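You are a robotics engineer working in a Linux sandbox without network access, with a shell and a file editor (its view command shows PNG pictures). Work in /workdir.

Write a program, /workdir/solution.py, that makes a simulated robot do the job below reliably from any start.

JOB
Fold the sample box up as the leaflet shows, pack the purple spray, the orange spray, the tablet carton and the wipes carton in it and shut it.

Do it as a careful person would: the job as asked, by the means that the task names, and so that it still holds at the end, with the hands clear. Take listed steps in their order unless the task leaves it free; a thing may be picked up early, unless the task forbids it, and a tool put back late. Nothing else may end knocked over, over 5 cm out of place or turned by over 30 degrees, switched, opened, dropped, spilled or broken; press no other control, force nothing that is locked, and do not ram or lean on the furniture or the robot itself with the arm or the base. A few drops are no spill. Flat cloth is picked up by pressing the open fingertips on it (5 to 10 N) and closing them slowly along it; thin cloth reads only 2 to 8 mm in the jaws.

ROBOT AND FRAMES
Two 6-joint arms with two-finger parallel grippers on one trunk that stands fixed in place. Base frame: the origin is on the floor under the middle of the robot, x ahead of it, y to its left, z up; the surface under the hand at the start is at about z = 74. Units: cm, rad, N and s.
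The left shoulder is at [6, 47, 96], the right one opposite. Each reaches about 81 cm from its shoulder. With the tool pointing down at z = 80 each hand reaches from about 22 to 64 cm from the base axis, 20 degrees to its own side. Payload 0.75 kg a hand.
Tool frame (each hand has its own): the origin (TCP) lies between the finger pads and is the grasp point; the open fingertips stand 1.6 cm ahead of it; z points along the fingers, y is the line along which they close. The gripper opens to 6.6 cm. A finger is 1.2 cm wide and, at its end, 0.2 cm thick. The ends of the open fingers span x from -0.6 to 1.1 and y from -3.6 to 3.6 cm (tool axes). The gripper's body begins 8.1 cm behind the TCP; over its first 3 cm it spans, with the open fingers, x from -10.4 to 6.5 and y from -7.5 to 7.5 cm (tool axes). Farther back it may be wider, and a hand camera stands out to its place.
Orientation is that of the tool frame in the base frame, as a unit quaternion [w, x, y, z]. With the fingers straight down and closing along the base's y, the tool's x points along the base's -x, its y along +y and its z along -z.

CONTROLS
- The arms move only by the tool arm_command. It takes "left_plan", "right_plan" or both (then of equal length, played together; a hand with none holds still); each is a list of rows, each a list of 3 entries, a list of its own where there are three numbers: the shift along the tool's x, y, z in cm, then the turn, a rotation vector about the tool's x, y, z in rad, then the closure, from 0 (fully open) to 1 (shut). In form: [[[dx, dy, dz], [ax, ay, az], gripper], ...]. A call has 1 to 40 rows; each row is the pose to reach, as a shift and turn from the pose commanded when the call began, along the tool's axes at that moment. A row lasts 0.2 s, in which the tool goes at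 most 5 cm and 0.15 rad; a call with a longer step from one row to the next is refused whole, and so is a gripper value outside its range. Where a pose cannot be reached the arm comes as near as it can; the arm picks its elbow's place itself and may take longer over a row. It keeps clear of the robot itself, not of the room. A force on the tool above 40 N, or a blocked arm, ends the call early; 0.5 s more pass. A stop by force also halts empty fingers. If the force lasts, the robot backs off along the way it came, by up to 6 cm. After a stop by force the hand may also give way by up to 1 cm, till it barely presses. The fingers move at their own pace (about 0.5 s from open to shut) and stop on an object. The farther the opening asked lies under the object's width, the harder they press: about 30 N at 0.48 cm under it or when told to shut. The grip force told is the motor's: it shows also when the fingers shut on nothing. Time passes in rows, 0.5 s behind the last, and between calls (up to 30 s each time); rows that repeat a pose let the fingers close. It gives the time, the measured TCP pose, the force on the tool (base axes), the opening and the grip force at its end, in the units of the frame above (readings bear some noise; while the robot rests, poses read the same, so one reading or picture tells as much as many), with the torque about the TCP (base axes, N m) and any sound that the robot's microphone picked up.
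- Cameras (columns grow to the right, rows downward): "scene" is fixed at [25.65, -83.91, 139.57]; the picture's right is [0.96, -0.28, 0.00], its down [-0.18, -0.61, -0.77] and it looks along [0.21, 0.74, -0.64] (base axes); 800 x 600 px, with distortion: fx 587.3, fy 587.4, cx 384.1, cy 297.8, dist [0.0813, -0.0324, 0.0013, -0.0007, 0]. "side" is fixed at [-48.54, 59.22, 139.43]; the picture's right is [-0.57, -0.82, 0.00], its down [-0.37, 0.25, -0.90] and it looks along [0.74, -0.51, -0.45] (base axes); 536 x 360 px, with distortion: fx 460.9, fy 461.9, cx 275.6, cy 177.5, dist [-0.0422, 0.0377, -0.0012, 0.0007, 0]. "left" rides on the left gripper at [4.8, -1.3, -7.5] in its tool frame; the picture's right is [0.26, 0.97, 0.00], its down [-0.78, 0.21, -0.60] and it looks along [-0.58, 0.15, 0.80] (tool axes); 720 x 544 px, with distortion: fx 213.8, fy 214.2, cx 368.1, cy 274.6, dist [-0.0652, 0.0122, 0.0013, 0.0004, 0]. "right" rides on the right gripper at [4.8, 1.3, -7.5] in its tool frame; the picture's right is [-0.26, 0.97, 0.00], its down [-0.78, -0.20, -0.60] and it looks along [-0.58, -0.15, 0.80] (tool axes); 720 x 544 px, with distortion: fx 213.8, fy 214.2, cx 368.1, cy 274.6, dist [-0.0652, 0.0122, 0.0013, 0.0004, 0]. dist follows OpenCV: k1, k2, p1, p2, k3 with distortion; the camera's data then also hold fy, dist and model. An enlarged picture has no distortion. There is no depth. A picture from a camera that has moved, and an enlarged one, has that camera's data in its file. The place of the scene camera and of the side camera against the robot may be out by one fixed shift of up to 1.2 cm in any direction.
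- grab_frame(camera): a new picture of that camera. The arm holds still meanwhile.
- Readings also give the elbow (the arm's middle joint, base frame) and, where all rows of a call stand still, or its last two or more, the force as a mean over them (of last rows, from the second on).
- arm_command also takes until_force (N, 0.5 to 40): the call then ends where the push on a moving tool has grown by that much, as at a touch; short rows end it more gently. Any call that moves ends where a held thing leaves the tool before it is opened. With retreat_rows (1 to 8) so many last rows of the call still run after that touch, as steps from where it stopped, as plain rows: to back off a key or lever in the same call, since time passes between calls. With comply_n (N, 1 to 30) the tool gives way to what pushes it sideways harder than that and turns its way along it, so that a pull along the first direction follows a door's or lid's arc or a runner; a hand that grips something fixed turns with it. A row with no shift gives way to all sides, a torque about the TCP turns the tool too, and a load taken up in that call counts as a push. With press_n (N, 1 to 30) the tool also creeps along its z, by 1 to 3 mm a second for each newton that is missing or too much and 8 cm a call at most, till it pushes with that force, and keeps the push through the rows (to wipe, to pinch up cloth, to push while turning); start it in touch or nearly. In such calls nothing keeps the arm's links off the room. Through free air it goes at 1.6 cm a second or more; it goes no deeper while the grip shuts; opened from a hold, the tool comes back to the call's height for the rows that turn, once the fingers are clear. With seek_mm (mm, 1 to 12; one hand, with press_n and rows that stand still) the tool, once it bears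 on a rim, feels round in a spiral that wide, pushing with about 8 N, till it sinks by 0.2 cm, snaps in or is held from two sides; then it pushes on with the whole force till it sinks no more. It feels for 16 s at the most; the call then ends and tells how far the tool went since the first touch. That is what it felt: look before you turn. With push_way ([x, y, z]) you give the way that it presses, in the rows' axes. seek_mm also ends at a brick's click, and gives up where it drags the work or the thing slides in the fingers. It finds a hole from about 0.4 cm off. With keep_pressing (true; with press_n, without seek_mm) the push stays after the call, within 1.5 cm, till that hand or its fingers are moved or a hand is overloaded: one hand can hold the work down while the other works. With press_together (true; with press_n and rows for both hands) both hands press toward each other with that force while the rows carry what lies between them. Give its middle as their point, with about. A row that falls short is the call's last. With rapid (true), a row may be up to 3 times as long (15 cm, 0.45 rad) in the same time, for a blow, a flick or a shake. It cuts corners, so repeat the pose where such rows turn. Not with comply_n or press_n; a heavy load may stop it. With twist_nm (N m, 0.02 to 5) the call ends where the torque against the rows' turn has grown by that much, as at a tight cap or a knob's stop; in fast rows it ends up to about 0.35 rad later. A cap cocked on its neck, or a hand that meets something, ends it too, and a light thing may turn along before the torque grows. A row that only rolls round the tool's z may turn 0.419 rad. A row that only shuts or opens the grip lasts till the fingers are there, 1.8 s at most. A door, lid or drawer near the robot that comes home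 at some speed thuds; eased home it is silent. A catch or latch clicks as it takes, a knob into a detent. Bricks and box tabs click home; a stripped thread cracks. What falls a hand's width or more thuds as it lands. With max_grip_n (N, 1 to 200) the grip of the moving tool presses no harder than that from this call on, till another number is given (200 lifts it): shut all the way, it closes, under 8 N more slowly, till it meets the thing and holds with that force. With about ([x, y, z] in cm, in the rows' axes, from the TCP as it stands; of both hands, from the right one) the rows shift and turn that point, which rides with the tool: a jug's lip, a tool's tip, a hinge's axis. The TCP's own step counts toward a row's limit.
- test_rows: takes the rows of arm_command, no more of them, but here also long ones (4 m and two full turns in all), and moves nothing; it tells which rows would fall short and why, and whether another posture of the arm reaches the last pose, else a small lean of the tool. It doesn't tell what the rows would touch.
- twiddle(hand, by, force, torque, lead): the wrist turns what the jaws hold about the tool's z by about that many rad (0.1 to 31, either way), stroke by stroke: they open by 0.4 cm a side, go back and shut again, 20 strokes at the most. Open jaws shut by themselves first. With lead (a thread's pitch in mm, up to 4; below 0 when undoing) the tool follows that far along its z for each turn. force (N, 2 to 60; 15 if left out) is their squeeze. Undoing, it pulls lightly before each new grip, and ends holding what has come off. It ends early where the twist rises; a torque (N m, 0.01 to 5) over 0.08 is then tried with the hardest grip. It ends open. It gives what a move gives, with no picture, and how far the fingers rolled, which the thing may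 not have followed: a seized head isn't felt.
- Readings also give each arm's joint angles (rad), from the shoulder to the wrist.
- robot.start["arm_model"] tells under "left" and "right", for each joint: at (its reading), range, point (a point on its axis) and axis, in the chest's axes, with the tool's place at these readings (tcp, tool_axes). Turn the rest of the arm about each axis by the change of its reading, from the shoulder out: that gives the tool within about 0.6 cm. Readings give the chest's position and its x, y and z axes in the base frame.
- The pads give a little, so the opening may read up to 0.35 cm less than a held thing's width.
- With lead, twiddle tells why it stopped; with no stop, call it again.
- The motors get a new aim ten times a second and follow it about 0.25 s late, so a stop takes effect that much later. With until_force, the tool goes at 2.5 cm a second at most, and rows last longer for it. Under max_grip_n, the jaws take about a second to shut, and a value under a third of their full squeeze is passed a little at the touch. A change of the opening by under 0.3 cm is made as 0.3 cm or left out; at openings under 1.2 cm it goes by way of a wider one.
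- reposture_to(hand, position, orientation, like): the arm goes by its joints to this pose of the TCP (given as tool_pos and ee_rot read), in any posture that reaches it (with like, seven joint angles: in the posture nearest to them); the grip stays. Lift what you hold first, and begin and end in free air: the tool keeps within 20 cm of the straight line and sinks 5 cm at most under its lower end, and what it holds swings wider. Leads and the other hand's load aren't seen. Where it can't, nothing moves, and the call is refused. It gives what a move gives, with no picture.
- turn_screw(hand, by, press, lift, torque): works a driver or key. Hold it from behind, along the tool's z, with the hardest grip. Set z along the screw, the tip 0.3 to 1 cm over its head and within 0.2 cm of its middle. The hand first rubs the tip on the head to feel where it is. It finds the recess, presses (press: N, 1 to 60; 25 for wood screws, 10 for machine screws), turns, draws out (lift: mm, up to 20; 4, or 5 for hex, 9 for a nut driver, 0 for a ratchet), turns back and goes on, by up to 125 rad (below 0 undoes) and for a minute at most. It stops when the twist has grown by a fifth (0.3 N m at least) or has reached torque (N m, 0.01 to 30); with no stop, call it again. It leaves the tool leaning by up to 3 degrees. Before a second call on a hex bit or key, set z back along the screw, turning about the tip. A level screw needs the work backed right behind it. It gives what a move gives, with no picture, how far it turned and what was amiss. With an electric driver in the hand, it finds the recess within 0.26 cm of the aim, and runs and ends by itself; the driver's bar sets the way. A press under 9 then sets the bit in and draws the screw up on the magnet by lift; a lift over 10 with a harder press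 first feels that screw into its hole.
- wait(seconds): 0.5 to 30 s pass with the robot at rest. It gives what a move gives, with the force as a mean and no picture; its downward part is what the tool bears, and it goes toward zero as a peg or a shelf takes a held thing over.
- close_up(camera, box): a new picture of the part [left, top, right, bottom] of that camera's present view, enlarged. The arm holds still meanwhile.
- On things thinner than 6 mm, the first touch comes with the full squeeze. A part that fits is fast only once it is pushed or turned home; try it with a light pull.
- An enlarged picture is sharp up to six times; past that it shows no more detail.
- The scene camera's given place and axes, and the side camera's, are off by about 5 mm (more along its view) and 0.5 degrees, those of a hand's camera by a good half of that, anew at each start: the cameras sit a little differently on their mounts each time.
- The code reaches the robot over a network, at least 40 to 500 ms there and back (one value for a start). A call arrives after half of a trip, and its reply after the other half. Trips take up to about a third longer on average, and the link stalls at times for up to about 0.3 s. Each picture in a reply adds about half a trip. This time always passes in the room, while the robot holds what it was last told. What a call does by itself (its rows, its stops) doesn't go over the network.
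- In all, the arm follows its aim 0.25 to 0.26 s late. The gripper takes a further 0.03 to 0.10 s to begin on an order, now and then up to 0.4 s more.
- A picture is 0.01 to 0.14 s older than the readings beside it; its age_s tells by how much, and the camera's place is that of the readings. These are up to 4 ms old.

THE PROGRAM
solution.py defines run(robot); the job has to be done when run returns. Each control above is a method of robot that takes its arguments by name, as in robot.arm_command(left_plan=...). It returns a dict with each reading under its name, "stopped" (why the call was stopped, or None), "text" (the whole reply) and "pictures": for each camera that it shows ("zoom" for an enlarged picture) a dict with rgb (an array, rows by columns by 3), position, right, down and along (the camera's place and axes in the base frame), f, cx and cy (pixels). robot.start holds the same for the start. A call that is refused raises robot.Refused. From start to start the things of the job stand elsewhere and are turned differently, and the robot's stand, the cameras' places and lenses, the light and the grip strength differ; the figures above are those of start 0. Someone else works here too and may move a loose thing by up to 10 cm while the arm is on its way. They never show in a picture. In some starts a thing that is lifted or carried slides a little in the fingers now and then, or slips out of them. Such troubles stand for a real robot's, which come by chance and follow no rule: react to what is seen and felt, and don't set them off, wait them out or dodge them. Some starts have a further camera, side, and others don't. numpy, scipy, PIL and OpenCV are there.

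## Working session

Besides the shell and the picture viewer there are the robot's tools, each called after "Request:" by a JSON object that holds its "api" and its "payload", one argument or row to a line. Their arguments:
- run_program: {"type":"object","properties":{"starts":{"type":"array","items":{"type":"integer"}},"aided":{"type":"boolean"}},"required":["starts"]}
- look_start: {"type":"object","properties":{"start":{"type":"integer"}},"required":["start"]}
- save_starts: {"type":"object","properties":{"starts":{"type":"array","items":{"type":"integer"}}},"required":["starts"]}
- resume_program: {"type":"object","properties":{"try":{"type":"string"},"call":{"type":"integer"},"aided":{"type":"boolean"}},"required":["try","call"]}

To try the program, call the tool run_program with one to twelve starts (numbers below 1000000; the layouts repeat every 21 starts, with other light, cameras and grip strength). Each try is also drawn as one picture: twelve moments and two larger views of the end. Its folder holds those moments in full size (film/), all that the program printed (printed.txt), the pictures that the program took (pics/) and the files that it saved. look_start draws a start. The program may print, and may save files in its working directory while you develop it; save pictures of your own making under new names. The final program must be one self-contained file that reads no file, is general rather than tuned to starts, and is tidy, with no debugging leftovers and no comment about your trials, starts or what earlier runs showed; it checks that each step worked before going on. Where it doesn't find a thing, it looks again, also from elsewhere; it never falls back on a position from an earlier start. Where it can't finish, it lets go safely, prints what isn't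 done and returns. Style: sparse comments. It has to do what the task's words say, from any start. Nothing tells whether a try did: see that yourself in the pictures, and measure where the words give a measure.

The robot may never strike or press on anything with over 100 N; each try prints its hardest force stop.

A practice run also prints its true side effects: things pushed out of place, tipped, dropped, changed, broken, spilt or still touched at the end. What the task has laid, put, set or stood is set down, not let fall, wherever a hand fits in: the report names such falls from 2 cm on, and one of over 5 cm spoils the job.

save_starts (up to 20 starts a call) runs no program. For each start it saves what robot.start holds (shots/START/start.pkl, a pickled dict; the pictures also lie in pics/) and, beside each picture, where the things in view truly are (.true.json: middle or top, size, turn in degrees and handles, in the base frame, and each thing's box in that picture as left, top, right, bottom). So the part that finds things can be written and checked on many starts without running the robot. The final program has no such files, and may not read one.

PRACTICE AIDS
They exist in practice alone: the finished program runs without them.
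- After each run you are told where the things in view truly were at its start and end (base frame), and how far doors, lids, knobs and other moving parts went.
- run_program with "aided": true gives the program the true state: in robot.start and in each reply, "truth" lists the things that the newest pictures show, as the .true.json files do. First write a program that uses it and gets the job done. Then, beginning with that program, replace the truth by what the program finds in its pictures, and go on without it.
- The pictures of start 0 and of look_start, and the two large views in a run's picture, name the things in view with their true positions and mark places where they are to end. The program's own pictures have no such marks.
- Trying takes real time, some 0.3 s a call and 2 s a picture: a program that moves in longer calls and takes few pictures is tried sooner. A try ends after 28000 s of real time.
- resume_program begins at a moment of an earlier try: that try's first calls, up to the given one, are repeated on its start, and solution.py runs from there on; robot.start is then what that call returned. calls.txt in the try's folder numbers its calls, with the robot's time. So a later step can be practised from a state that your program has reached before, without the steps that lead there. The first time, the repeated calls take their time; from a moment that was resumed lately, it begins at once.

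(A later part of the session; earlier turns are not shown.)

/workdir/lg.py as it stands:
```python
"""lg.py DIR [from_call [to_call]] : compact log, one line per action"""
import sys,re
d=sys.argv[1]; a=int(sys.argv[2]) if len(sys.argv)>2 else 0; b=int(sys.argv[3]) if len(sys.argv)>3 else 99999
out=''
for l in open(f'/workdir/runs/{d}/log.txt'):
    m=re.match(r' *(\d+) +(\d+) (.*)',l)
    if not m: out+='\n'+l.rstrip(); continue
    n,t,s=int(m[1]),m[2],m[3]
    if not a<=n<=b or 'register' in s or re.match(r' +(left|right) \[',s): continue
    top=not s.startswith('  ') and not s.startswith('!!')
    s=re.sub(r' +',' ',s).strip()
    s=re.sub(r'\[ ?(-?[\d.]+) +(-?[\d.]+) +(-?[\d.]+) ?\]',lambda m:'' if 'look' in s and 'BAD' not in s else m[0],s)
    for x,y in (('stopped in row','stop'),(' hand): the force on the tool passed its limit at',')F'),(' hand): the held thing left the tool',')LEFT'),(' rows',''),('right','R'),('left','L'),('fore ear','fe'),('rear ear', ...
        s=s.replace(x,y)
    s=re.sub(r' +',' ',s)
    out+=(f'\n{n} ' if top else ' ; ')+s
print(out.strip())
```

Request:
{"api": "run_program", "payload": {
  "starts": [13,14,16,19,3,11],
  "aided": true
}}

```text
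start 13: the program ran to its end; ended at 1892 s after 1375 calls; force stops 4, the hardest at 45 N; side effects: none; picture: runs/094_start13/film.png
truly, at the start (base frame, cm): sample box middle [43.4, -9.1, 74.1], turned 153.0 degrees; purple spray middle [37.7, 17.5, 76.1], turned 176.0 degrees; sample box inside top [43.4, -9.2, 74.3], turned 153.0 degrees; orange spray middle [31.3, 18.0, 76.1], turned 176.0 degrees; tablet carton middle [47.1, 15.8, 75.1], turned -169.0 degrees; wipes carton middle [61.3, 20.8, 75.0], turned -108.0 degrees; sample box right side middle [32.6, -3.7, 74.1], turned to 0.0 degrees (shut 90.0, open 0.0); sample box right back ear middle [28.0, -13.1, 74.1], turned to 0.0 degrees (shut 90.0, open 0.0); sample box right front ear middle [37.5, 5.9, 74.1], turned to -0.0 degrees (shut 90.0, open 0.0); sample box back wall middle [38.7, -18.6, 74.1], turned to -0.0 degrees (shut 90.0, open 0.0); sample box front wall middle [48.2, 0.4, 74.1], turned to -0.0 degrees (shut 90.0, open 0.0); sample box wall top middle [49.4, 2.8, 74.1], turned to -0.0 degrees (shut 90.0, open 0.0); bottle rest middle [34.5, 17.8, 74.6], turned 176.0 degrees; sample box inner wall middle [50.6, 5.2, 74.1], turned to 0.0 degrees (shut 90.0, open 0.0); sample box right lid wing middle [24.2, -22.9, 74.1], turned to 0.0 degrees (shut 90.0, open 0.0); sample box left side middle [54.2, -14.5, 74.1], turned to 0.0 degrees (shut 90.0, open 0.0)
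truly, at the end (base frame, cm): sample box middle [33.2, -6.6, 74.2], turned -168.0 degrees; purple spray middle [37.5, 17.6, 76.2], turned 175.0 degrees; sample box inside top [33.2, -6.8, 74.3], turned -168.0 degrees; orange spray middle [31.1, 18.1, 76.1], turned 175.0 degrees; tablet carton middle [47.1, 15.8, 75.1], turned -169.0 degrees; wipes carton middle [61.3, 20.8, 75.0], turned -108.0 degrees; sample box right lid wing middle [26.7, -29.4, 74.2], turned to 0.0 degrees (shut 90.0, open 0.0); sample box lid flap middle [39.4, -36.2, 74.2], turned to 0.0 degrees (shut 90.0, open 0.0); sample box lid middle [37.4, -26.8, 74.1], turned to 0.0 degrees (shut 90.0, open 0.0); sample box right back ear middle [27.9, -15.9, 76.7], turned to 86.6 degrees (shut 90.0, open 0.0); bottle rest middle [34.3, 17.9, 74.6], turned 175.0 degrees; sample box back wall middle [35.4, -17.0, 74.2], turned to -0.0 degrees (shut 90.0, open 0.0); sample box left lid wing middle [48.3, -24.9, 74.2], turned to 0.1 degrees (shut 90.0, open 0.0); sample box right side middle [23.7, -8.6, 76.6], turned to 87.3 degrees (shut 90.0, open 0.0); sample box left back ear middle [41.7, -12.6, 76.6], turned to 94.3 degrees (shut 90.0, open 0.0); sample box inner wall middle [30.7, 5.4, 78.3], turned to 9.8 degrees (shut 90.0, open 0.0)
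truly, parts that move: sample box right side turns from 90 (shut) to 0 (open) degrees: 0 at the start, 0 to 161 on the way, 87.3 at the end; sample box right back ear turns from 90 (shut) to 0 (open) degrees: 0 at the start, -78.2 to 163.6 on the way, 86.6 at the end; sample box right front ear turns from 90 (shut) to 0 (open) degrees: -0 at the start, -78.2 to 169.6 on the way, 89.6 at the end; sample box back wall turns from 90 (shut) to 0 (open) degrees: -0 at the start, -0.1 to 0.2 on the way, -0 at the end; sample box front wall turns from 90 (shut) to 0 (open) degrees: -0 at the start, -4.2 to 90.6 on the way, 13.3 at the end; sample box wall top turns from 90 (shut) to 0 (open) degrees: -0 at the start, -0.4 to 158 on the way, 78.5 at the end; sample box inner wall turns from 90 (shut) to 0 (open) degrees: 0 at the start, -1.1 to 25.5 on the way, 9.8 at the end; sample box right lid wing turns from 90 (shut) to 0 (open) degrees: 0 at the start, 0 to 0 on the way, 0 at the end
the front wall does not lock; not done: folding it, packing it, shutting it

start 14: the program ran to its end; ended at 2227 s after 1711 calls; force stops 8, the hardest at 46 N; side effects: none; picture: runs/094_start14/film.png
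truly, at the start (base frame, cm): sample box middle [41.8, -18.6, 74.1], turned 169.0 degrees; purple spray middle [37.3, 20.3, 76.1], turned -114.0 degrees; sample box inside top [41.7, -18.7, 74.3], turned 169.0 degrees; orange spray middle [34.7, 14.4, 76.1], turned -114.0 degrees; tablet carton middle [51.3, 12.2, 75.1], turned 44.0 degrees; wipes carton middle [63.4, 20.3, 75.0], turned -109.0 degrees; bottle rest middle [35.9, 17.4, 74.6], turned -114.0 degrees; sample box right side middle [29.9, -16.4, 74.1], turned to 0.0 degrees (shut 90.0, open 0.0); sample box right front ear middle [31.9, -5.8, 74.1], turned to -0.0 degrees (shut 90.0, open 0.0); sample box front wall middle [43.7, -8.2, 74.1], turned to -0.0 degrees (shut 90.0, open 0.0); sample box right back ear middle [28.0, -26.7, 74.1], turned to 0.0 degrees (shut 90.0, open 0.0); sample box wall top middle [44.2, -5.5, 74.1], turned to -0.0 degrees (shut 90.0, open 0.0); sample box inner wall middle [44.7, -2.8, 74.1], turned to 0.0 degrees (shut 90.0, open 0.0); sample box back wall middle [39.8, -29.0, 74.1], turned to -0.0 degrees (shut 90.0, open 0.0); sample box left side middle [53.6, -20.8, 74.1], turned to 0.0 degrees (shut 90.0, open 0.0); sample box left front ear middle [55.6, -10.2, 74.1], turned to -0.0 degrees (shut 90.0, open 0.0)
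truly, at the end (base frame, cm): sample box middle [33.6, -1.6, 74.1], turned -180.0 degrees; purple spray middle [33.5, -7.5, 75.9], turned 91.0 degrees; sample box inside top [33.6, -1.7, 74.3], turned -180.0 degrees; orange spray middle [31.5, -3.9, 75.9], turned -91.0 degrees; tablet carton middle [30.1, 2.0, 75.4], turned -90.0 degrees; wipes carton middle [37.1, -0.2, 75.3], turned 180.0 degrees; bottle rest middle [36.4, 16.8, 74.6], turned -114.0 degrees; sample box right back ear middle [26.7, -9.4, 76.6], turned to 89.4 degrees (shut 90.0, open 0.0); sample box back wall middle [33.7, -9.8, 76.6], turned to 87.4 degrees (shut 90.0, open 0.0); sample box wall top middle [33.6, 6.3, 79.0], turned to 79.7 degrees (shut 90.0, open 0.0); sample box right front ear middle [26.9, 6.3, 76.6], turned to 89.6 degrees (shut 90.0, open 0.0); sample box left back ear middle [40.6, -9.4, 76.5], turned to 89.4 degrees (shut 90.0, open 0.0); sample box front wall middle [33.6, 6.6, 76.6], turned to 89.5 degrees (shut 90.0, open 0.0); sample box inner wall middle [33.6, 5.9, 76.7], turned to 99.3 degrees (shut 90.0, open 0.0); sample box lid flap middle [33.6, 5.5, 76.7], turned to 86.0 degrees (shut 90.0, open 0.0); sample box left front ear middle [40.3, 6.3, 76.5], turned to 89.6 degrees (shut 90.0, open 0.0)
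truly, parts that move: sample box right side turns from 90 (shut) to 0 (open) degrees: 0 at the start, 0 to 161.4 on the way, 89.9 at the end; sample box right front ear turns from 90 (shut) to 0 (open) degrees: -0 at the start, -78.9 to 164.7 on the way, 89.6 at the end; sample box front wall turns from 90 (shut) to 0 (open) degrees: -0 at the start, -0 to 90.6 on the way, 89.5 at the end; sample box right back ear turns from 90 (shut) to 0 (open) degrees: 0 at the start, -78.9 to 163.9 on the way, 89.4 at the end; sample box wall top turns from 90 (shut) to 0 (open) degrees: -0 at the start, -0.1 to 92.9 on the way, 79.7 at the end; sample box inner wall turns from 90 (shut) to 0 (open) degrees: 0 at the start, 0 to 111.3 on the way, 99.3 at the end; sample box back wall turns from 90 (shut) to 0 (open) degrees: -0 at the start, -0.2 to 90.5 on the way, 87.4 at the end; sample box left side turns from 90 (shut) to 0 (open) degrees: 0 at the start, 0 to 160.5 on the way, 90.1 at the end
the box is folded, packed and shut

start 16: the program ran to its end; ended at 1943 s after 1482 calls; force stops 13, the hardest at 40 N; side effects: none; picture: runs/094_start16/film.png
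truly, at the start (base frame, cm): sample box middle [41.3, -4.1, 74.2], turned 176.0 degrees; purple spray middle [40.2, 25.5, 76.1], turned -78.0 degrees; sample box inside top [41.3, -4.3, 74.3], turned 176.0 degrees; orange spray middle [41.5, 19.3, 76.1], turned -78.0 degrees; tablet carton middle [54.9, 23.1, 75.1], turned -90.0 degrees; wipes carton middle [62.2, 25.2, 75.0], turned 104.0 degrees; bottle rest middle [40.8, 22.4, 74.6], turned -79.0 degrees; sample box right side middle [29.2, -3.4, 74.2], turned to -0.0 degrees (shut 90.0, open 0.0); sample box inner wall middle [42.3, 11.8, 74.1], turned to 0.0 degrees (shut 90.0, open 0.0); sample box wall top middle [42.1, 9.2, 74.1], turned to 0.0 degrees (shut 90.0, open 0.0); sample box right front ear middle [29.9, 7.3, 74.1], turned to -0.0 degrees (shut 90.0, open 0.0); sample box front wall middle [41.9, 6.4, 74.1], turned to -0.0 degrees (shut 90.0, open 0.0); sample box right back ear middle [28.6, -13.9, 74.2], turned to 0.0 degrees (shut 90.0, open 0.0); sample box back wall middle [40.6, -14.7, 74.1], turned to -0.0 degrees (shut 90.0, open 0.0); sample box left side middle [53.3, -4.9, 74.2], turned to -0.0 degrees (shut 90.0, open 0.0); sample box left front ear middle [54.0, 5.8, 74.2], turned to 0.0 degrees (shut 90.0, open 0.0)
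truly, at the end (base frame, cm): sample box middle [35.7, -3.0, 74.2], turned -169.0 degrees; purple spray middle [40.2, 25.5, 76.1], turned -78.0 degrees; sample box inside top [35.8, -3.1, 74.3], turned -169.0 degrees; orange spray middle [41.5, 19.3, 76.1], turned -78.0 degrees; tablet carton middle [54.9, 23.1, 75.1], turned -90.0 degrees; wipes carton middle [62.2, 25.2, 75.0], turned 104.0 degrees; sample box right lid wing middle [29.1, -25.7, 74.2], turned to 0.1 degrees (shut 90.0, open 0.0); sample box lid flap middle [41.7, -32.6, 74.2], turned to 0.1 degrees (shut 90.0, open 0.0); sample box lid middle [39.8, -23.2, 74.1], turned to 0.0 degrees (shut 90.0, open 0.0); bottle rest middle [40.8, 22.4, 74.6], turned -79.0 degrees; sample box right back ear middle [30.6, -12.2, 76.5], turned to 86.5 degrees (shut 90.0, open 0.0); sample box wall top middle [33.4, 8.7, 77.6], turned to 49.6 degrees (shut 90.0, open 0.0); sample box back wall middle [37.8, -13.3, 74.1], turned to -0.0 degrees (shut 90.0, open 0.0); sample box inner wall middle [33.8, 6.6, 79.1], turned to 61.2 degrees (shut 90.0, open 0.0); sample box front wall middle [33.8, 6.9, 75.7], turned to 39.6 degrees (shut 90.0, open 0.0); sample box left lid wing middle [50.7, -21.3, 74.2], turned to 1.0 degrees (shut 90.0, open 0.0)
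truly, parts that move: sample box right side turns from 90 (shut) to 0 (open) degrees: -0 at the start, -0.1 to 161.1 on the way, 91.7 at the end; sample box inner wall turns from 90 (shut) to 0 (open) degrees: 0 at the start, -0.1 to 108 on the way, 61.2 at the end; sample box wall top turns from 90 (shut) to 0 (open) degrees: 0 at the start, -0.3 to 93.2 on the way, 49.6 at the end; sample box right front ear turns from 90 (shut) to 0 (open) degrees: -0 at the start, -78.9 to 160.8 on the way, 88.2 at the end; sample box front wall turns from 90 (shut) to 0 (open) degrees: -0 at the start, -5.2 to 90.6 on the way, 39.6 at the end; sample box right back ear turns from 90 (shut) to 0 (open) degrees: 0 at the start, -78.9 to 166.4 on the way, 86.5 at the end; sample box back wall turns from 90 (shut) to 0 (open) degrees: -0 at the start, -0.8 to 0.2 on the way, -0 at the end; sample box left side turns from 90 (shut) to 0 (open) degrees: -0 at the start, -0.1 to 160.7 on the way, 92 at the end
the front wall does not lock; not done: folding it, packing it, shutting it

start 19: the program ran to its end; ended at 2254 s after 1704 calls; force stops 3, the hardest at 48 N; side effects: none; picture: runs/094_start19/film.png
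truly, at the start (base frame, cm): sample box middle [35.3, -6.8, 74.1], turned -149.0 degrees; purple spray middle [33.6, 24.0, 76.1], turned 180.0 degrees; sample box inside top [35.4, -6.9, 74.3], turned -149.0 degrees; orange spray middle [27.2, 24.0, 76.1], turned 180.0 degrees; tablet carton middle [59.2, 17.9, 75.1], turned 53.0 degrees; wipes carton middle [46.8, 19.6, 75.0], turned 164.0 degrees; sample box front wall middle [29.9, 2.3, 74.1], turned to -0.0 degrees (shut 90.0, open 0.0); sample box back wall middle [40.7, -15.9, 74.1], turned to -0.0 degrees (shut 90.0, open 0.0); sample box right side middle [24.9, -12.9, 74.1], turned to 0.0 degrees (shut 90.0, open 0.0); sample box left side middle [45.7, -0.6, 74.1], turned to 0.0 degrees (shut 90.0, open 0.0); sample box wall top middle [28.5, 4.7, 74.1], turned to -0.0 degrees (shut 90.0, open 0.0); sample box inner wall middle [27.1, 7.0, 74.1], turned to 0.0 degrees (shut 90.0, open 0.0); sample box right front ear middle [19.4, -3.7, 74.1], turned to -0.0 degrees (shut 90.0, open 0.0); sample box right back ear middle [30.3, -22.0, 74.1], turned to 0.0 degrees (shut 90.0, open 0.0); sample box left front ear middle [40.2, 8.6, 74.1], turned to -0.0 degrees (shut 90.0, open 0.0); sample box left back ear middle [51.0, -9.7, 74.1], turned to 0.0 degrees (shut 90.0, open 0.0)
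truly, at the end (base frame, cm): sample box middle [31.3, 1.1, 74.1], turned -168.0 degrees; purple spray middle [32.4, -4.4, 75.9], turned 102.0 degrees; sample box inside top [31.4, 0.9, 74.3], turned -168.0 degrees; orange spray middle [30.2, -2.1, 75.8], turned -77.0 degrees; tablet carton middle [34.4, 4.6, 75.4], turned 13.0 degrees; wipes carton middle [27.6, 2.0, 75.3], turned 103.0 degrees; bottle rest middle [29.9, 23.9, 74.6], turned -179.0 degrees; sample box wall top middle [29.7, 8.8, 79.0], turned to 79.6 degrees (shut 90.0, open 0.0); sample box lid flap middle [29.9, 7.9, 79.1], turned to 91.1 degrees (shut 90.0, open 0.0); sample box front wall middle [29.6, 9.1, 76.6], turned to 89.5 degrees (shut 90.0, open 0.0); sample box left front ear middle [36.3, 10.2, 76.6], turned to 89.6 degrees (shut 90.0, open 0.0); sample box inner wall middle [29.7, 8.4, 76.7], turned to 99.4 degrees (shut 90.0, open 0.0); sample box right back ear middle [26.2, -8.1, 76.5], turned to 89.4 degrees (shut 90.0, open 0.0); sample box right front ear middle [23.1, 7.3, 76.5], turned to 89.6 degrees (shut 90.0, open 0.0); sample box back wall middle [33.1, -7.0, 76.6], turned to 86.7 degrees (shut 90.0, open 0.0); folded teal t-shirt middle [42.7, -62.1, 76.9], turned -89.0 degrees
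truly, parts that move: sample box front wall turns from 90 (shut) to 0 (open) degrees: -0 at the start, -0 to 90.6 on the way, 89.5 at the end; sample box back wall turns from 90 (shut) to 0 (open) degrees: -0 at the start, -0.4 to 90.5 on the way, 86.7 at the end; sample box right side turns from 90 (shut) to 0 (open) degrees: 0 at the start, 0 to 160.9 on the way, 90.2 at the end; sample box left side turns from 90 (shut) to 0 (open) degrees: 0 at the start, 0 to 150.1 on the way, 88.8 at the end; sample box wall top turns from 90 (shut) to 0 (open) degrees: -0 at the start, -0 to 97 on the way, 79.6 at the end; sample box inner wall turns from 90 (shut) to 0 (open) degrees: 0 at the start, 0 to 109.6 on the way, 99.4 at the end; sample box right front ear turns from 90 (shut) to 0 (open) degrees: -0 at the start, -78.2 to 172 on the way, 89.6 at the end; sample box right back ear turns from 90 (shut) to 0 (open) degrees: 0 at the start, -78.1 to 162.3 on the way, 89.4 at the end
the box cannot be made out; not done: shutting it

start 3: the program ran to its end; ended at 772 s after 651 calls; force stops 2, the hardest at 40 N; side effects: none; picture: runs/094_start3/film.png
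truly, at the start (base frame, cm): sample box middle [44.8, -18.3, 74.1], turned -178.0 degrees; purple spray middle [40.4, 10.7, 76.1], turned 85.0 degrees; sample box inside top [44.8, -18.4, 74.3], turned -178.0 degrees; orange spray middle [41.0, 17.0, 76.1], turned 85.0 degrees; tablet carton middle [56.7, 2.7, 75.1], turned 110.0 degrees; wipes carton middle [61.8, 14.6, 75.0], turned -139.0 degrees; sample box right side middle [32.7, -18.6, 74.1], turned to 0.0 degrees (shut 90.0, open 0.0); sample box right front ear middle [32.4, -7.9, 74.1], turned to -0.0 degrees (shut 90.0, open 0.0); bottle rest middle [40.8, 13.8, 74.6], turned 85.0 degrees; sample box front wall middle [44.5, -7.7, 74.1], turned to -0.0 degrees (shut 90.0, open 0.0); sample box wall top middle [44.4, -4.9, 74.1], turned to -0.0 degrees (shut 90.0, open 0.0); sample box inner wall middle [44.3, -2.3, 74.1], turned to 0.0 degrees (shut 90.0, open 0.0); sample box right back ear middle [33.0, -29.1, 74.1], turned to 0.0 degrees (shut 90.0, open 0.0); sample box back wall middle [45.1, -28.8, 74.1], turned to -0.0 degrees (shut 90.0, open 0.0); sample box left front ear middle [56.5, -7.2, 74.1], turned to -0.0 degrees (shut 90.0, open 0.0); sample box left side middle [56.8, -17.9, 74.1], turned to 0.0 degrees (shut 90.0, open 0.0)
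truly, at the end (base frame, cm): sample box middle [41.3, -17.3, 74.2], turned 165.0 degrees; purple spray middle [40.4, 10.7, 76.1], turned 85.0 degrees; sample box inside top [41.3, -17.5, 74.3], turned 165.0 degrees; orange spray middle [41.0, 17.0, 76.1], turned 85.0 degrees; tablet carton middle [58.1, 2.9, 75.1], turned 122.0 degrees; wipes carton middle [61.8, 14.6, 75.0], turned -139.0 degrees; sample box right lid wing middle [25.2, -34.7, 74.2], turned to 0.3 degrees (shut 90.0, open 0.0); sample box right back ear middle [27.8, -24.0, 76.6], turned to -38.9 degrees (shut 90.0, open 0.0); sample box lid middle [36.0, -37.3, 74.1], turned to 0.0 degrees (shut 90.0, open 0.0); sample box lid flap middle [33.5, -46.5, 74.2], turned to 0.0 degrees (shut 90.0, open 0.0); sample box back wall middle [38.6, -27.5, 74.2], turned to -0.0 degrees (shut 90.0, open 0.0); sample box right side middle [32.0, -14.8, 76.6], turned to 90.6 degrees (shut 90.0, open 0.0); sample box left lid wing middle [46.6, -40.4, 74.2], turned to 1.3 degrees (shut 90.0, open 0.0); sample box left back ear middle [48.6, -30.1, 76.5], turned to -12.1 degrees (shut 90.0, open 0.0); bottle rest middle [40.8, 13.8, 74.6], turned 85.0 degrees; sample box left side middle [50.8, -19.9, 76.6], turned to 86.6 degrees (shut 90.0, open 0.0)
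truly, parts that move: sample box right side turns from 90 (shut) to 0 (open) degrees: 0 at the start, 0 to 161.1 on the way, 90.6 at the end; sample box right front ear turns from 90 (shut) to 0 (open) degrees: -0 at the start, -78.6 to -0 on the way, -12.5 at the end; sample box front wall turns from 90 (shut) to 0 (open) degrees: -0 at the start, -0 to 0.5 on the way, 0.2 at the end; sample box wall top turns from 90 (shut) to 0 (open) degrees: -0 at the start, -0 to 0.4 on the way, -0 at the end; sample box inner wall turns from 90 (shut) to 0 (open) degrees: 0 at the start, 0 to 0.4 on the way, 0.3 at the end; sample box right back ear turns from 90 (shut) to 0 (open) degrees: 0 at the start, -78.6 to 1.2 on the way, -38.9 at the end; sample box back wall turns from 90 (shut) to 0 (open) degrees: -0 at the start, -0.2 to 4.3 on the way, -0 at the end; sample box left front ear turns from 90 (shut) to 0 (open) degrees: -0 at the start, -31.8 to 162.3 on the way, 84.8 at the end
the box cannot be made out; not done: folding it, packing it, shutting it

start 11: the program ran to its end; ended at 2411 s after 1548 calls; force stops 12, the hardest at 52 N; side effects: none; picture: runs/094_start11/film.png
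truly, at the start (base frame, cm): sample box middle [46.0, -11.4, 74.1], turned -154.0 degrees; purple spray middle [35.3, 20.0, 76.1], turned -87.0 degrees; sample box inside top [46.1, -11.5, 74.3], turned -154.0 degrees; orange spray middle [35.6, 13.6, 76.1], turned -87.0 degrees; tablet carton middle [48.8, 21.5, 75.1], turned 118.0 degrees; wipes carton middle [57.4, 19.8, 75.0], turned 63.0 degrees; bottle rest middle [35.4, 16.8, 74.6], turned -87.0 degrees; sample box inner wall middle [39.1, 3.1, 74.1], turned to 0.0 degrees (shut 90.0, open 0.0); sample box wall top middle [40.2, 0.6, 74.1], turned to -0.0 degrees (shut 90.0, open 0.0); sample box right front ear middle [30.5, -6.9, 74.1], turned to -0.0 degrees (shut 90.0, open 0.0); sample box front wall middle [41.4, -1.8, 74.1], turned to -0.0 degrees (shut 90.0, open 0.0); sample box left front ear middle [52.2, 3.5, 74.1], turned to -0.0 degrees (shut 90.0, open 0.0); sample box right side middle [35.1, -16.6, 74.1], turned to 0.0 degrees (shut 90.0, open 0.0); sample box right back ear middle [39.7, -26.1, 74.1], turned to 0.0 degrees (shut 90.0, open 0.0); sample box left side middle [56.9, -6.2, 74.1], turned to 0.0 degrees (shut 90.0, open 0.0); sample box back wall middle [50.5, -20.9, 74.1], turned to -0.0 degrees (shut 90.0, open 0.0)
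truly, at the end (base frame, cm): sample box middle [34.5, -5.7, 74.2], turned -170.0 degrees; purple spray middle [35.3, 20.0, 76.1], turned -87.0 degrees; sample box inside top [34.5, -5.8, 74.3], turned -170.0 degrees; orange spray middle [35.6, 13.6, 76.1], turned -87.0 degrees; tablet carton middle [48.8, 21.5, 75.1], turned 118.0 degrees; wipes carton middle [57.4, 19.8, 75.0], turned 63.0 degrees; sample box right lid wing middle [27.1, -28.2, 74.2], turned to 0.5 degrees (shut 90.0, open 0.0); sample box lid flap middle [39.5, -35.5, 74.2], turned to 0.2 degrees (shut 90.0, open 0.0); sample box lid middle [37.9, -26.0, 74.2], turned to -0.0 degrees (shut 90.0, open 0.0); sample box right back ear middle [29.0, -14.7, 76.5], turned to 85.6 degrees (shut 90.0, open 0.0); bottle rest middle [35.4, 16.8, 74.6], turned -87.0 degrees; sample box back wall middle [36.3, -16.1, 74.2], turned to 0.0 degrees (shut 90.0, open 0.0); sample box left lid wing middle [48.9, -24.5, 74.2], turned to 0.2 degrees (shut 90.0, open 0.0); sample box right side middle [25.0, -7.3, 76.6], turned to 90.5 degrees (shut 90.0, open 0.0); sample box left back ear middle [42.8, -12.4, 76.6], turned to 85.7 degrees (shut 90.0, open 0.0); sample box inner wall middle [32.7, 5.3, 78.3], turned to 12.0 degrees (shut 90.0, open 0.0)
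truly, parts that move: sample box inner wall turns from 90 (shut) to 0 (open) degrees: 0 at the start, 0 to 25.6 on the way, 12 at the end; sample box wall top turns from 90 (shut) to 0 (open) degrees: -0 at the start, -0.7 to 157.7 on the way, 92.5 at the end; sample box right front ear turns from 90 (shut) to 0 (open) degrees: -0 at the start, -68.7 to 165.5 on the way, 88.8 at the end; sample box front wall turns from 90 (shut) to 0 (open) degrees: -0 at the start, -5.6 to 90.6 on the way, 19.4 at the end; sample box left front ear turns from 90 (shut) to 0 (open) degrees: -0 at the start, -78.9 to 172 on the way, 92.3 at the end; sample box right side turns from 90 (shut) to 0 (open) degrees: 0 at the start, 0 to 157.8 on the way, 90.5 at the end; sample box right back ear turns from 90 (shut) to 0 (open) degrees: 0 at the start, -60.6 to 161.1 on the way, 85.6 at the end; sample box left side turns from 90 (shut) to 0 (open) degrees: 0 at the start, 0 to 161.3 on the way, 88.7 at the end
the front wall does not lock; not done: folding it, packing it, shutting it
```

```bash
cd /workdir; python3 lg.py 094_start13 | cut -c1-700
```

```text
0 home (43.0,-8.1,-26) (43.4,-9.1,-27)
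110 surveyed (43.7,-8.9,-27) -26.89 edge 25.0 fixed ['scene','s'] n [13,13] misfit 0.75 (43.4,-9.1,-27)
119 S R s+ (5.5,0,-1) p43 k30 ; m-0.05 ; op 5.77(5.99) 8N (43.1,-8.9,-27) s+41 ; lk2 (42.9,-8.9,-27) s+18
144 S R s+ (3,12,-1) p65 k28 ; m0.01 ; op 4.73(5.00) 6N (43.0,-8.8,-27) s+64 ; lk3 (42.8,-8.9,-27) s+32
170 S R s+ (3,12,-1) p89 k27 ; m-0.01 ; op 3.58(4.20) 0N (42.7,-8.7,-27) s+99 ; lk3 (41.3,-8.3,-26) s+51
195 S R s+ (3,0,-1) p153 k30 ; m-0.06 ; !! stop 16 (R)LEFT,of 18 ; lk2 (40.9,-7.9,-27) s+75 fe+-0 re+-0
223 S R s+ (0,12,-1) p165 k27 ; m0.02 ; op 1.26(1.09) 19N (40.9,-7.9,-27) s+161 ; lk3 (40.8,-7.7,-27) s+88 fe+-39 re+-39
247 S R s- (-5.5,0,1) p43 k34 ; m0.01 ; op 5.94(6.00) 6N (41.4,-7.9,-28) s-42 ; lk2 (41.4,-8.0,-28) s-16
271 S R s- (-5.5,-12,1) p63 k33 ; m-0.01 ; op 4.9(5.06) 5N (41.5,-7.9,-28) s-64 ; lk2 (41.5,-8.0,-28) s-30
295 S R s- (-5.5,-12,1) p81 k33 ; m0.00 ; !! stop 22 (R)LEFT,of 22 ; lk2 (42.8,-8.8,-29) s-41
320 S R s- (-5.5,0,1) p94 k33 ; m-0.03 ; op 3.33(3.96) 0N (42.8,-8.7,-30) s-102 ; lk2 (44.4,-9.7,-30) s-52
345 S R s- (-3,-12,-1) p153 k33 ; m0.00 ; op 1.29(1.24) 18N (44.5,-9.7,-30) s-145 ; lk2 (44.7,-10.0,-30) s-76 fe--6 re--6
370 S R s- (-5.5,-12,-1) p165 k32 ; m-0.06 ; op 1.29(1.09) 22N (44.6,-10.0,-30) s-161 ; lk2 (44.5,-10.1,-29) s-87 fe--37 re--37 ; lk2 (32.4,-9.8,0) s+88
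401 drag R to (32.7,-10.0,0) (32.4,-9.8,0) s+88 s-86
418 sweep L fe+ cost 0.28 [-0.03 -0.58 -0.82] [ 0.98 0.16 -0.14] ; m-0.10 ; bent (32.7,-9.8,-2) s+81 fe+163 ; lk2 (32.6,-9.8,-2) s+81 fe+86 ; lk2 (38.5,-9.9,-1) s+89
460 drag R to (39.0,-9.8,-2) (38.5,-9.9,-1) s+89 s-86
473 sweep L fe- cost 0.28 [-0.14 -0.54 -0.83] [-0.97 0.26 -0. ] ; m-0.10 ; bent (41.1,-11.1,-16) s-87 fe--20 ; lk2 (40.3,-10.6,-16) s-87 fe--18 ; !! the box has slid while the fe- was folded
513 sweep L fe- cost 0.28 [ 0.03 -0.58 -0.82] [-0.98 0.16 -0.14] ; m-0.07 ; bent (40.4,-10.6,-16) s-82 fe-170 ; lk2 (40.3,-10.7,-16) s-82 fe-90
551 sweep R re+ cost 0.42 [-0.08 0.44 -0.9 ] [ 0.97 -0.18 -0.17] ; mL-0.05 ; bent (40.6,-10.7,-15) s+73 re+160 ; lk2 (40.5,-10.7,-15) s+73 re+84
586 sweep R re+ cost 0.28 [-0.03 0.58 -0.82] [-0.98 0.16 0.14] ; mL-0.03 ; bent (40.6,-10.8,-15) s+67 re+172 ; lk2 (40.5,-10.6,-14) s+70 re+95
621 sweep R re- cost 0.44 [-0.28 0.48 -0.83] [-0.87 -0.5 0. ] ; mL-0.10 ; bent (47.5,-8.6,23) s-92 re--37 ; lk2 (46.9,-9.0,24) s-87 re--37 ; !! the box has slid while the re- was folded
661 sweep R re- cost 0.28 [-0.14 0.54 -0.83] [-0.97 -0.26 -0. ] ; mL-0.11 ; !! stop 4 (R)F 45 N,of 4 ; lk2 (47.1,-8.8,24) s-87 re--37
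694 sweep R re- cost 0.28 [-0.14 0.54 -0.83] [0.97 0.26 0. ] ; mL-0.02 ; !! stop 4 (R)F 40 N,of 4 ; lk2 (47.2,-8.7,25) s-87 re--37
727 sweep R re- cost 0.28 [ 0.03 0.58 -0.82] [-0.98 -0.16 -0.14] ; mL-0.04 ; !! stop 4 (R)F 44 N,of 4 ; lk2 (47.4,-8.6,25) s-87 re--31
760 sweep R re- cost 0.28 [ 0.03 0.58 -0.82] [0.98 0.16 0.14] ; mL-0.11 ; bent (47.4,-8.7,25) s-75 re-163 ; lk2 (47.2,-8.4,25) s-75 re-87 ; lk2 (43.3,-11.3,1) s-87
800 drag R to (43.4,-11.2,0) (43.3,-11.3,1) s+71 s-87
809 straighten R s+ ; lk2 (42.9,-11.3,1) s+89 fe+85 re+94
832 prise L + 8.0 -12 ; down (42.7,-11.3,0) f5 rim2 i2 s+89 s-87 ; up (42.7,-11.3,1) f58 rim8 i7 s+89 s-87 fe+87 fe-90 ; lk6 (42.7,-11.3,1) f26 rim1 i1 s+89 s-87 fe+86 fe-90 ; lk2 (36.8,-8.3,0) s-87
888 drag R to (37.0,-8.1,0) (36.8,-8.3,0) s+89 s-87 ; lk2 (36.8,-11.1,0) s-87
903 drag R to (37.1,-11.1,-0) (36.8,-11.1,0) s+89 s-87
918 roll L -42 ; m-0.08 ; op 0.28 0N (37.0,-11.2,-1) f55 rim13 i12 s+88 s-87 fe+86 fe-90 ; op 0.25 0N (37.0,-11.2,-1) f91 rim13 i10 s+88 s-87 fe+90 fe-90 ; op 0.56 0N (37.0,-11.2,-1) f90 rim50 i11 s+88 s-88 fe+90 fe-90 ; op 4.73 1N (37.0,-11.2,-1) f66 rim95 i1 s+89 s-87 fe+88 fe-89 ; !! stop 4 (L)F 40 N,of 6 ; lk6 {'rim': -14,'i': 15} (37.0,-8.0,-1) f37 rim41 i-1 s+89 s-87 fe+86 fe-89 ; lk1 {'rim': -14,'i': 15} (37.0,-8.0,-1) ; lk2 {'rim': -14,'i': 15} (31.0,-5.1,12) s+89
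977 drag R to (31.3,-4.9,12) (31.0,-5.1,12) s+89 s-87 ; lk1 {'rim': -14,'i': 16} (31.0,-5.1,12)
992 roll L 12 ; m-0.03 ; op 0.2 0N (31.0,-5.1,12) f71 rim60 i1 s+88 s-87 fe+88 fe-89 ; op 0.62 0N (31.0,-5.1,12) f73 rim83 i4 s+88 s-87 fe+88 fe-89 ; op 4.42 0N (31.0,-5.1,12) f23 rim118 i7 s+92 s-91 fe+87 fe-89 ; op 4.09 0N (31.0,-5.2,12) f0 rim148 i8 s+89 s-87 fe+93 fe-93 ; op 2.69 1N (31.0,-5.2,12) f5 rim154 i7 s+86 s-85 fe+104 fe-104 ; op 0.9 0N (31.0,-5.2,12) f11 rim155 i7 s+84 s-83 fe+115 fe-115 ; seat op 0.39 clicks 0 (31.0,-5.2,12) f6 rim158 i7 ; seat op 0.39 clicks 0 (31.0,-5.2,12) f0 rim154 i26 ; seat op 0.39 clicks 0 (31.0,-5.2,12) f0 rim154 i26 ; seat op 0.48 clicks 0 (31.0,-5.2,12) f0 rim154 i26 ; lk6 {'rim': -16,'i': 18} (30.7,-5.5,12) f19 rim92 i12 s+82 s-82 fe+86 fe-90 ; lk1 
1059 straighten R s+ ; lk2 {'rim': -16,'i': 18} (30.5,-5.5,12) s+89 fe+86 re+94 ; lk1 {'rim': -16,'i': 18} (30.5,-5.5,12) ; lk2 {'rim': -15,'i': 20} (34.4,-5.8,12) s+89
1084 drag R to (34.8,-5.3,12) (34.4,-5.8,12) s+89 s-82 ; lk1 {'rim': -15,'i': 19} (34.4,-5.8,12)
1093 straighten R s- ; lk2 {'rim': -15,'i': 18} (34.0,-5.9,12) s-87 fe-90 re-87 ; lk1 {'rim': -16,'i': 20} (34.0,-5.9,12)
1116 roll L 0 ; m-0.13 ; op 0.59 0N (34.1,-5.8,12) f24 rim92 i12 s+88 s-87 fe+86 fe-90 ; op 4.45 0N (34.1,-5.8,12) f4 rim83 i11 s+88 s-87 fe+86 fe-90 ; op 4.23 0N (34.1,-5.8,12) f5 rim76 i10 s+88 s-87 fe+86 fe-90 ; op 2.69 0N (34.1,-5.8,12) f13 rim76 i10 s+88 s-87 fe+86 fe-90 ; op 0.98 0N (34.1,-5.8,12) f13 rim76 i10 s+88 s-87 fe+86 fe-90 ; seat op 0.36 clicks 0 (34.0,-5.8,12) f13 rim76 i10 ; seat op 0.42 clicks 0 (34.0,-5.8,12) f8 rim76 i10 ; seat op 0.36 clicks 0 (34.0,-5.8,12) f8 rim76 i10 ; seat op 0.31 clicks 0 (34.0,-5.8,12) f8 rim76 i10 ; lk6 {'rim': -16,'i': 18} (33.9,-6.0,12) f13 rim76 i10 s+88 s-87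 fe+86 fe-90 ; lk1 {'rim': -16,'i': 18} (33.9,-6.0,12)
1185 roll L 0 ; m-0.07 ; op 0.22 0N (33.9,-6.0,12) f22 rim84 i10 s+88 s-87 fe+86 fe-90 ; op 0.64 0N (33.9,-6.0,12) f22 rim84 i10 s+88 s-87 fe+86 fe-90 ; op 4.4 0N (33.9,-6.0,12) f7 rim82 i10 s+88 s-87 fe+86 fe-90 ; op 3.98 0N (33.9,-6.0,12) f7 rim77 i10 s+88 s-87 fe+86 fe-90 ; op 2.69 0N (33.9,-6.0,12) f13 rim77 i10 s+88 s-87 fe+86 fe-90 ; op 1.01 0N (33.9,-6.0,12) f13 rim77 i10 s+88 s-87 fe+86 fe-90 ; seat op 0.39 clicks 0 (33.9,-6.0,12) f13 rim77 i10 ; seat op 0.42 clicks 0 (33.9,-6.0,12) f9 rim77 i10 ; seat op 0.42 clicks 0 (33.9,-6.0,12) f9 rim77 i10 ; seat op 0.42 clicks 0 (33.9,-6.0,12) f9 rim77 i10 ; lk6 {'rim': -20,'i': 22} (33.7,-6.3,12) f13 rim77 i10 s+88 s-87 fe+86 fe-90 ; lk1 {'r
1256 roll L 0 ; m-0.13 ; op 0.25 0N (33.7,-6.2,12) f22 rim84 i10 s+88 s-87 fe+86 fe-90 ; op 0.7 0N (33.7,-6.2,12) f22 rim84 i10 s+88 s-87 fe+86 fe-90 ; op 4.48 0N (33.7,-6.3,12) f6 rim82 i10 s+88 s-87 fe+86 fe-90 ; op 3.95 0N (33.7,-6.3,12) f8 rim78 i10 s+88 s-87 fe+86 fe-90 ; op 2.72 0N (33.7,-6.3,12) f13 rim78 i10 s+88 s-87 fe+86 fe-90 ; op 1.04 0N (33.7,-6.3,12) f13 rim78 i10 s+88 s-87 fe+86 fe-90 ; seat op 0.28 clicks 0 (33.7,-6.3,12) f13 rim78 i10 ; seat op 0.31 clicks 0 (33.6,-6.3,12) f10 rim78 i10 ; seat op 0.28 clicks 0 (33.6,-6.3,12) f10 rim78 i10 ; seat op 0.14 clicks 0 (33.6,-6.3,12) f11 rim78 i10 ; lk5 {'rim': -21,'i': 24} (33.5,-6.5,12) f13 rim78 i10 s+88 s-87 fe+86 fe-90 ; lk1 
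1317 roll L 0 ; m-0.08 ; op 0.36 0N (33.5,-6.4,12) f22 rim85 i10 s+88 s-87 fe+86 fe-90 ; op 0.53 0N (33.5,-6.4,12) f22 rim85 i10 s+88 s-87 fe+86 fe-90 ; op 4.45 0N (33.5,-6.4,12) f7 rim81 i10 s+88 s-87 fe+86 fe-90 ; op 4.03 0N (33.5,-6.4,12) f7 rim78 i10 s+88 s-87 fe+86 fe-90 ; op 2.72 0N (33.5,-6.4,12) f13 rim78 i10 s+88 s-87 fe+86 fe-90 ; op 0.95 0N (33.5,-6.4,12) f13 rim78 i10 s+88 s-87 fe+86 fe-90 ; seat op 0.28 clicks 0 (33.5,-6.4,12) f13 rim78 i10 ; seat op 0.31 clicks 0 (33.5,-6.4,12) f11 rim78 i10 ; seat op 0.31 clicks 0 (33.5,-6.4,12) f11 rim78 i10 ; seat op 0.31 clicks 0 (33.5,-6.5,12) f11 rim78 i10 ; lk5 {'rim': -26,'i': 28} (33.2,-6.6,12) f13 rim78 i10 s+88 s-87 fe+86 fe-90 ; !! 
```

```bash
cd /workdir && for s in 14 19 16 11; do echo "=== $s"; python3 lg.py 094_start$s | grep -E "^[0-9]+ (roll|prise)" | sed -E 's/ \([0-9.,-]+\)//g; s/ s\+[0-9]+ s-[0-9]+//g; s/ ; lk.*//' | cut -c1-520 | head -5; done; for s in 0 5; do python3 lg.py 088_start$s | grep -E "^[0-9]+ (roll)" | sed -E 's/ \([0-9.,-]+\)//g; s/ s\+[0-9]+ s-[0-9]+//g; s/ ; lk.*//' | cut -c1-520 | head -3; done
```

```text
=== 14
955 prise L - -8.0 12 ; down f5 rim2 i2 ; up f59 rim8 i6 fe+87 fe-88
1027 roll L -42 ; m0.00 ; op 0.38 0N f55 rim14 i13 fe+87 fe-87 ; op 0.37 0N f91 rim13 i10 fe+90 fe-90 ; op 0.53 0N f90 rim50 i12 fe+90 fe-90 ; op 4.5 1N f80 rim89 i20 fe+89 fe-89 ; op 4.03 2N f89 rim93 i68 fe+90 fe-90 ; op 2.8 2N f89 rim93 i68 fe+90 fe-90 ; op 1.26 12N f90 rim69 i106 fe+90 fe-90 ; seat op 0.91 clicks 0 f90 rim71 i110 ; seat op 0.94 clicks 2 f90 rim79 i101
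=== 19
949 prise L + 8.0 12 ; down f5 rim2 i2 ; up f59 rim8 i6 fe+87 fe-90
1016 roll L 12 ; m-0.08 ; op 0.23 0N f61 rim8 i7 fe+86 fe-90 ; op 0.19 0N f91 rim13 i10 fe+90 fe-90 ; op 0.68 1N f91 rim46 i12 fe+92 fe-91 ; op 4.56 2N f81 rim92 i14 fe+89 fe-90 ; op 4.03 2N f89 rim97 i57 fe+90 fe-90 ; op 2.77 3N f89 rim97 i62 fe+90 fe-90 ; op 1.82 20N f89 rim83 i82 fe+90 fe-90 ; seat op 0.91 clicks 0 f90 rim74 i106 ; seat op 0.95 clicks 2 f90 rim80 i101
=== 16
1101 prise L - -8.0 0 ; down f4 rim2 i1 ; up f60 rim8 i7 fe+89 fe-88
1171 roll L 0 ; m-0.07 ; op 0.35 0N f61 rim8 i7 fe+89 fe-87 ; op 0.32 0N f91 rim12 i9 fe+90 fe-90 ; op 0.71 0N f90 rim45 i11 fe+90 fe-90 ; op 4.53 2N f78 rim93 i13 fe+89 fe-89 ; op 4.14 2N f88 rim89 i71 fe+90 fe-90 ; op 2.69 2N f89 rim89 i73 fe+90 fe-90 ; !! stop 5 (L)LEFT,of 5 ; !! stop 16 (L)LEFT,of 29
1237 roll L 0 ; m-0.13 ; op 3.96 0N f49 rim56 i67 fe+88 fe-88 ; !! stop 5 (L)F 40 N,of 6
1282 roll L -42 ; m-0.15 ; op 4.6 0N f32 rim60 i68 fe+89 fe-87 ; !! stop 4 (L)F 40 N,of 6
1341 roll L 12 ; m-0.07 ; op 4.62 0N f33 rim60 i67 fe+88 fe-87 ; !! stop 5 (L)F 40 N,of 6
=== 11
1153 prise L + 8.0 0 ; down f3 rim2 i1 ; up f55 rim8 i7 fe+92 fe-89
1202 roll L -42 ; m-0.05 ; op 0.31 0N f53 rim18 i15 fe+92 fe-89 ; op 0.27 0N f91 rim17 i9 fe+92 fe-90 ; op 0.59 0N f91 rim53 i12 fe+92 fe-92 ; op 4.41 0N f52 rim107 i5 fe+90 fe-88 ; !! stop 4 (L)F 40 N,of 6
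1276 roll L 12 ; m0.01 ; op 0.55 0N f74 rim82 i3 fe+89 fe-89 ; op 4.41 0N f27 rim118 i6 fe+88 fe-88 ; !! stop 5 (L)F 40 N,of 6
1317 roll L 12 ; m-0.01 ; op 0.51 0N f71 rim87 i2 fe+90 fe-89 ; op 4.49 0N f24 rim120 i5 fe+88 fe-88 ; !! stop 5 (L)F 40 N,of 6
1356 roll L 0 ; m0.06 ; op 0.7 0N f66 rim90 i2 fe+92 fe-89 ; op 4.49 1N f19 rim122 i5 fe+92 fe-87 ; !! stop 5 (L)F 40 N,of 6
908 roll L 0 ; m-0.08 ; op 0.2 0N f60 rim8 i8 fe+87 fe-90 ; op 0.17 0N f91 rim13 i10 fe+90 fe-90 ; op 0.62 0N f90 rim46 i12 fe+90 fe-91 ; op 4.53 2N f80 rim92 i14 fe+89 fe-89 ; op 4.12 2N f89 rim97 i56 fe+90 fe-90 ; op 2.83 3N f89 rim97 i62 fe+90 fe-90 ; op 1.85 23N f89 rim84 i81 fe+90 fe-90 ; seat op 0.93 clicks 0 f90 rim74 i106 ; seat op 0.95 clicks 2 f90 rim81 i100
1043 roll L 0 ; m-0.15 ; op 0.31 0N f62 rim8 i8 fe+92 fe-92 ; op 0.28 0N f91 rim14 i11 fe+92 fe-92 ; op 0.65 1N f91 rim47 i12 fe+92 fe-92 ; op 4.46 1N f78 rim93 i13 fe+90 fe-91 ; op 4.06 0N f88 rim95 i58 fe+90 fe-90 ; op 2.73 2N f89 rim97 i61 fe+90 fe-90 ; op 1.74 23N f90 rim80 i86 fe+90 fe-90 ; seat op 0.9 clicks 0 f90 rim71 i109 ; seat op 0.9 clicks 2 f90 rim80 i100
```

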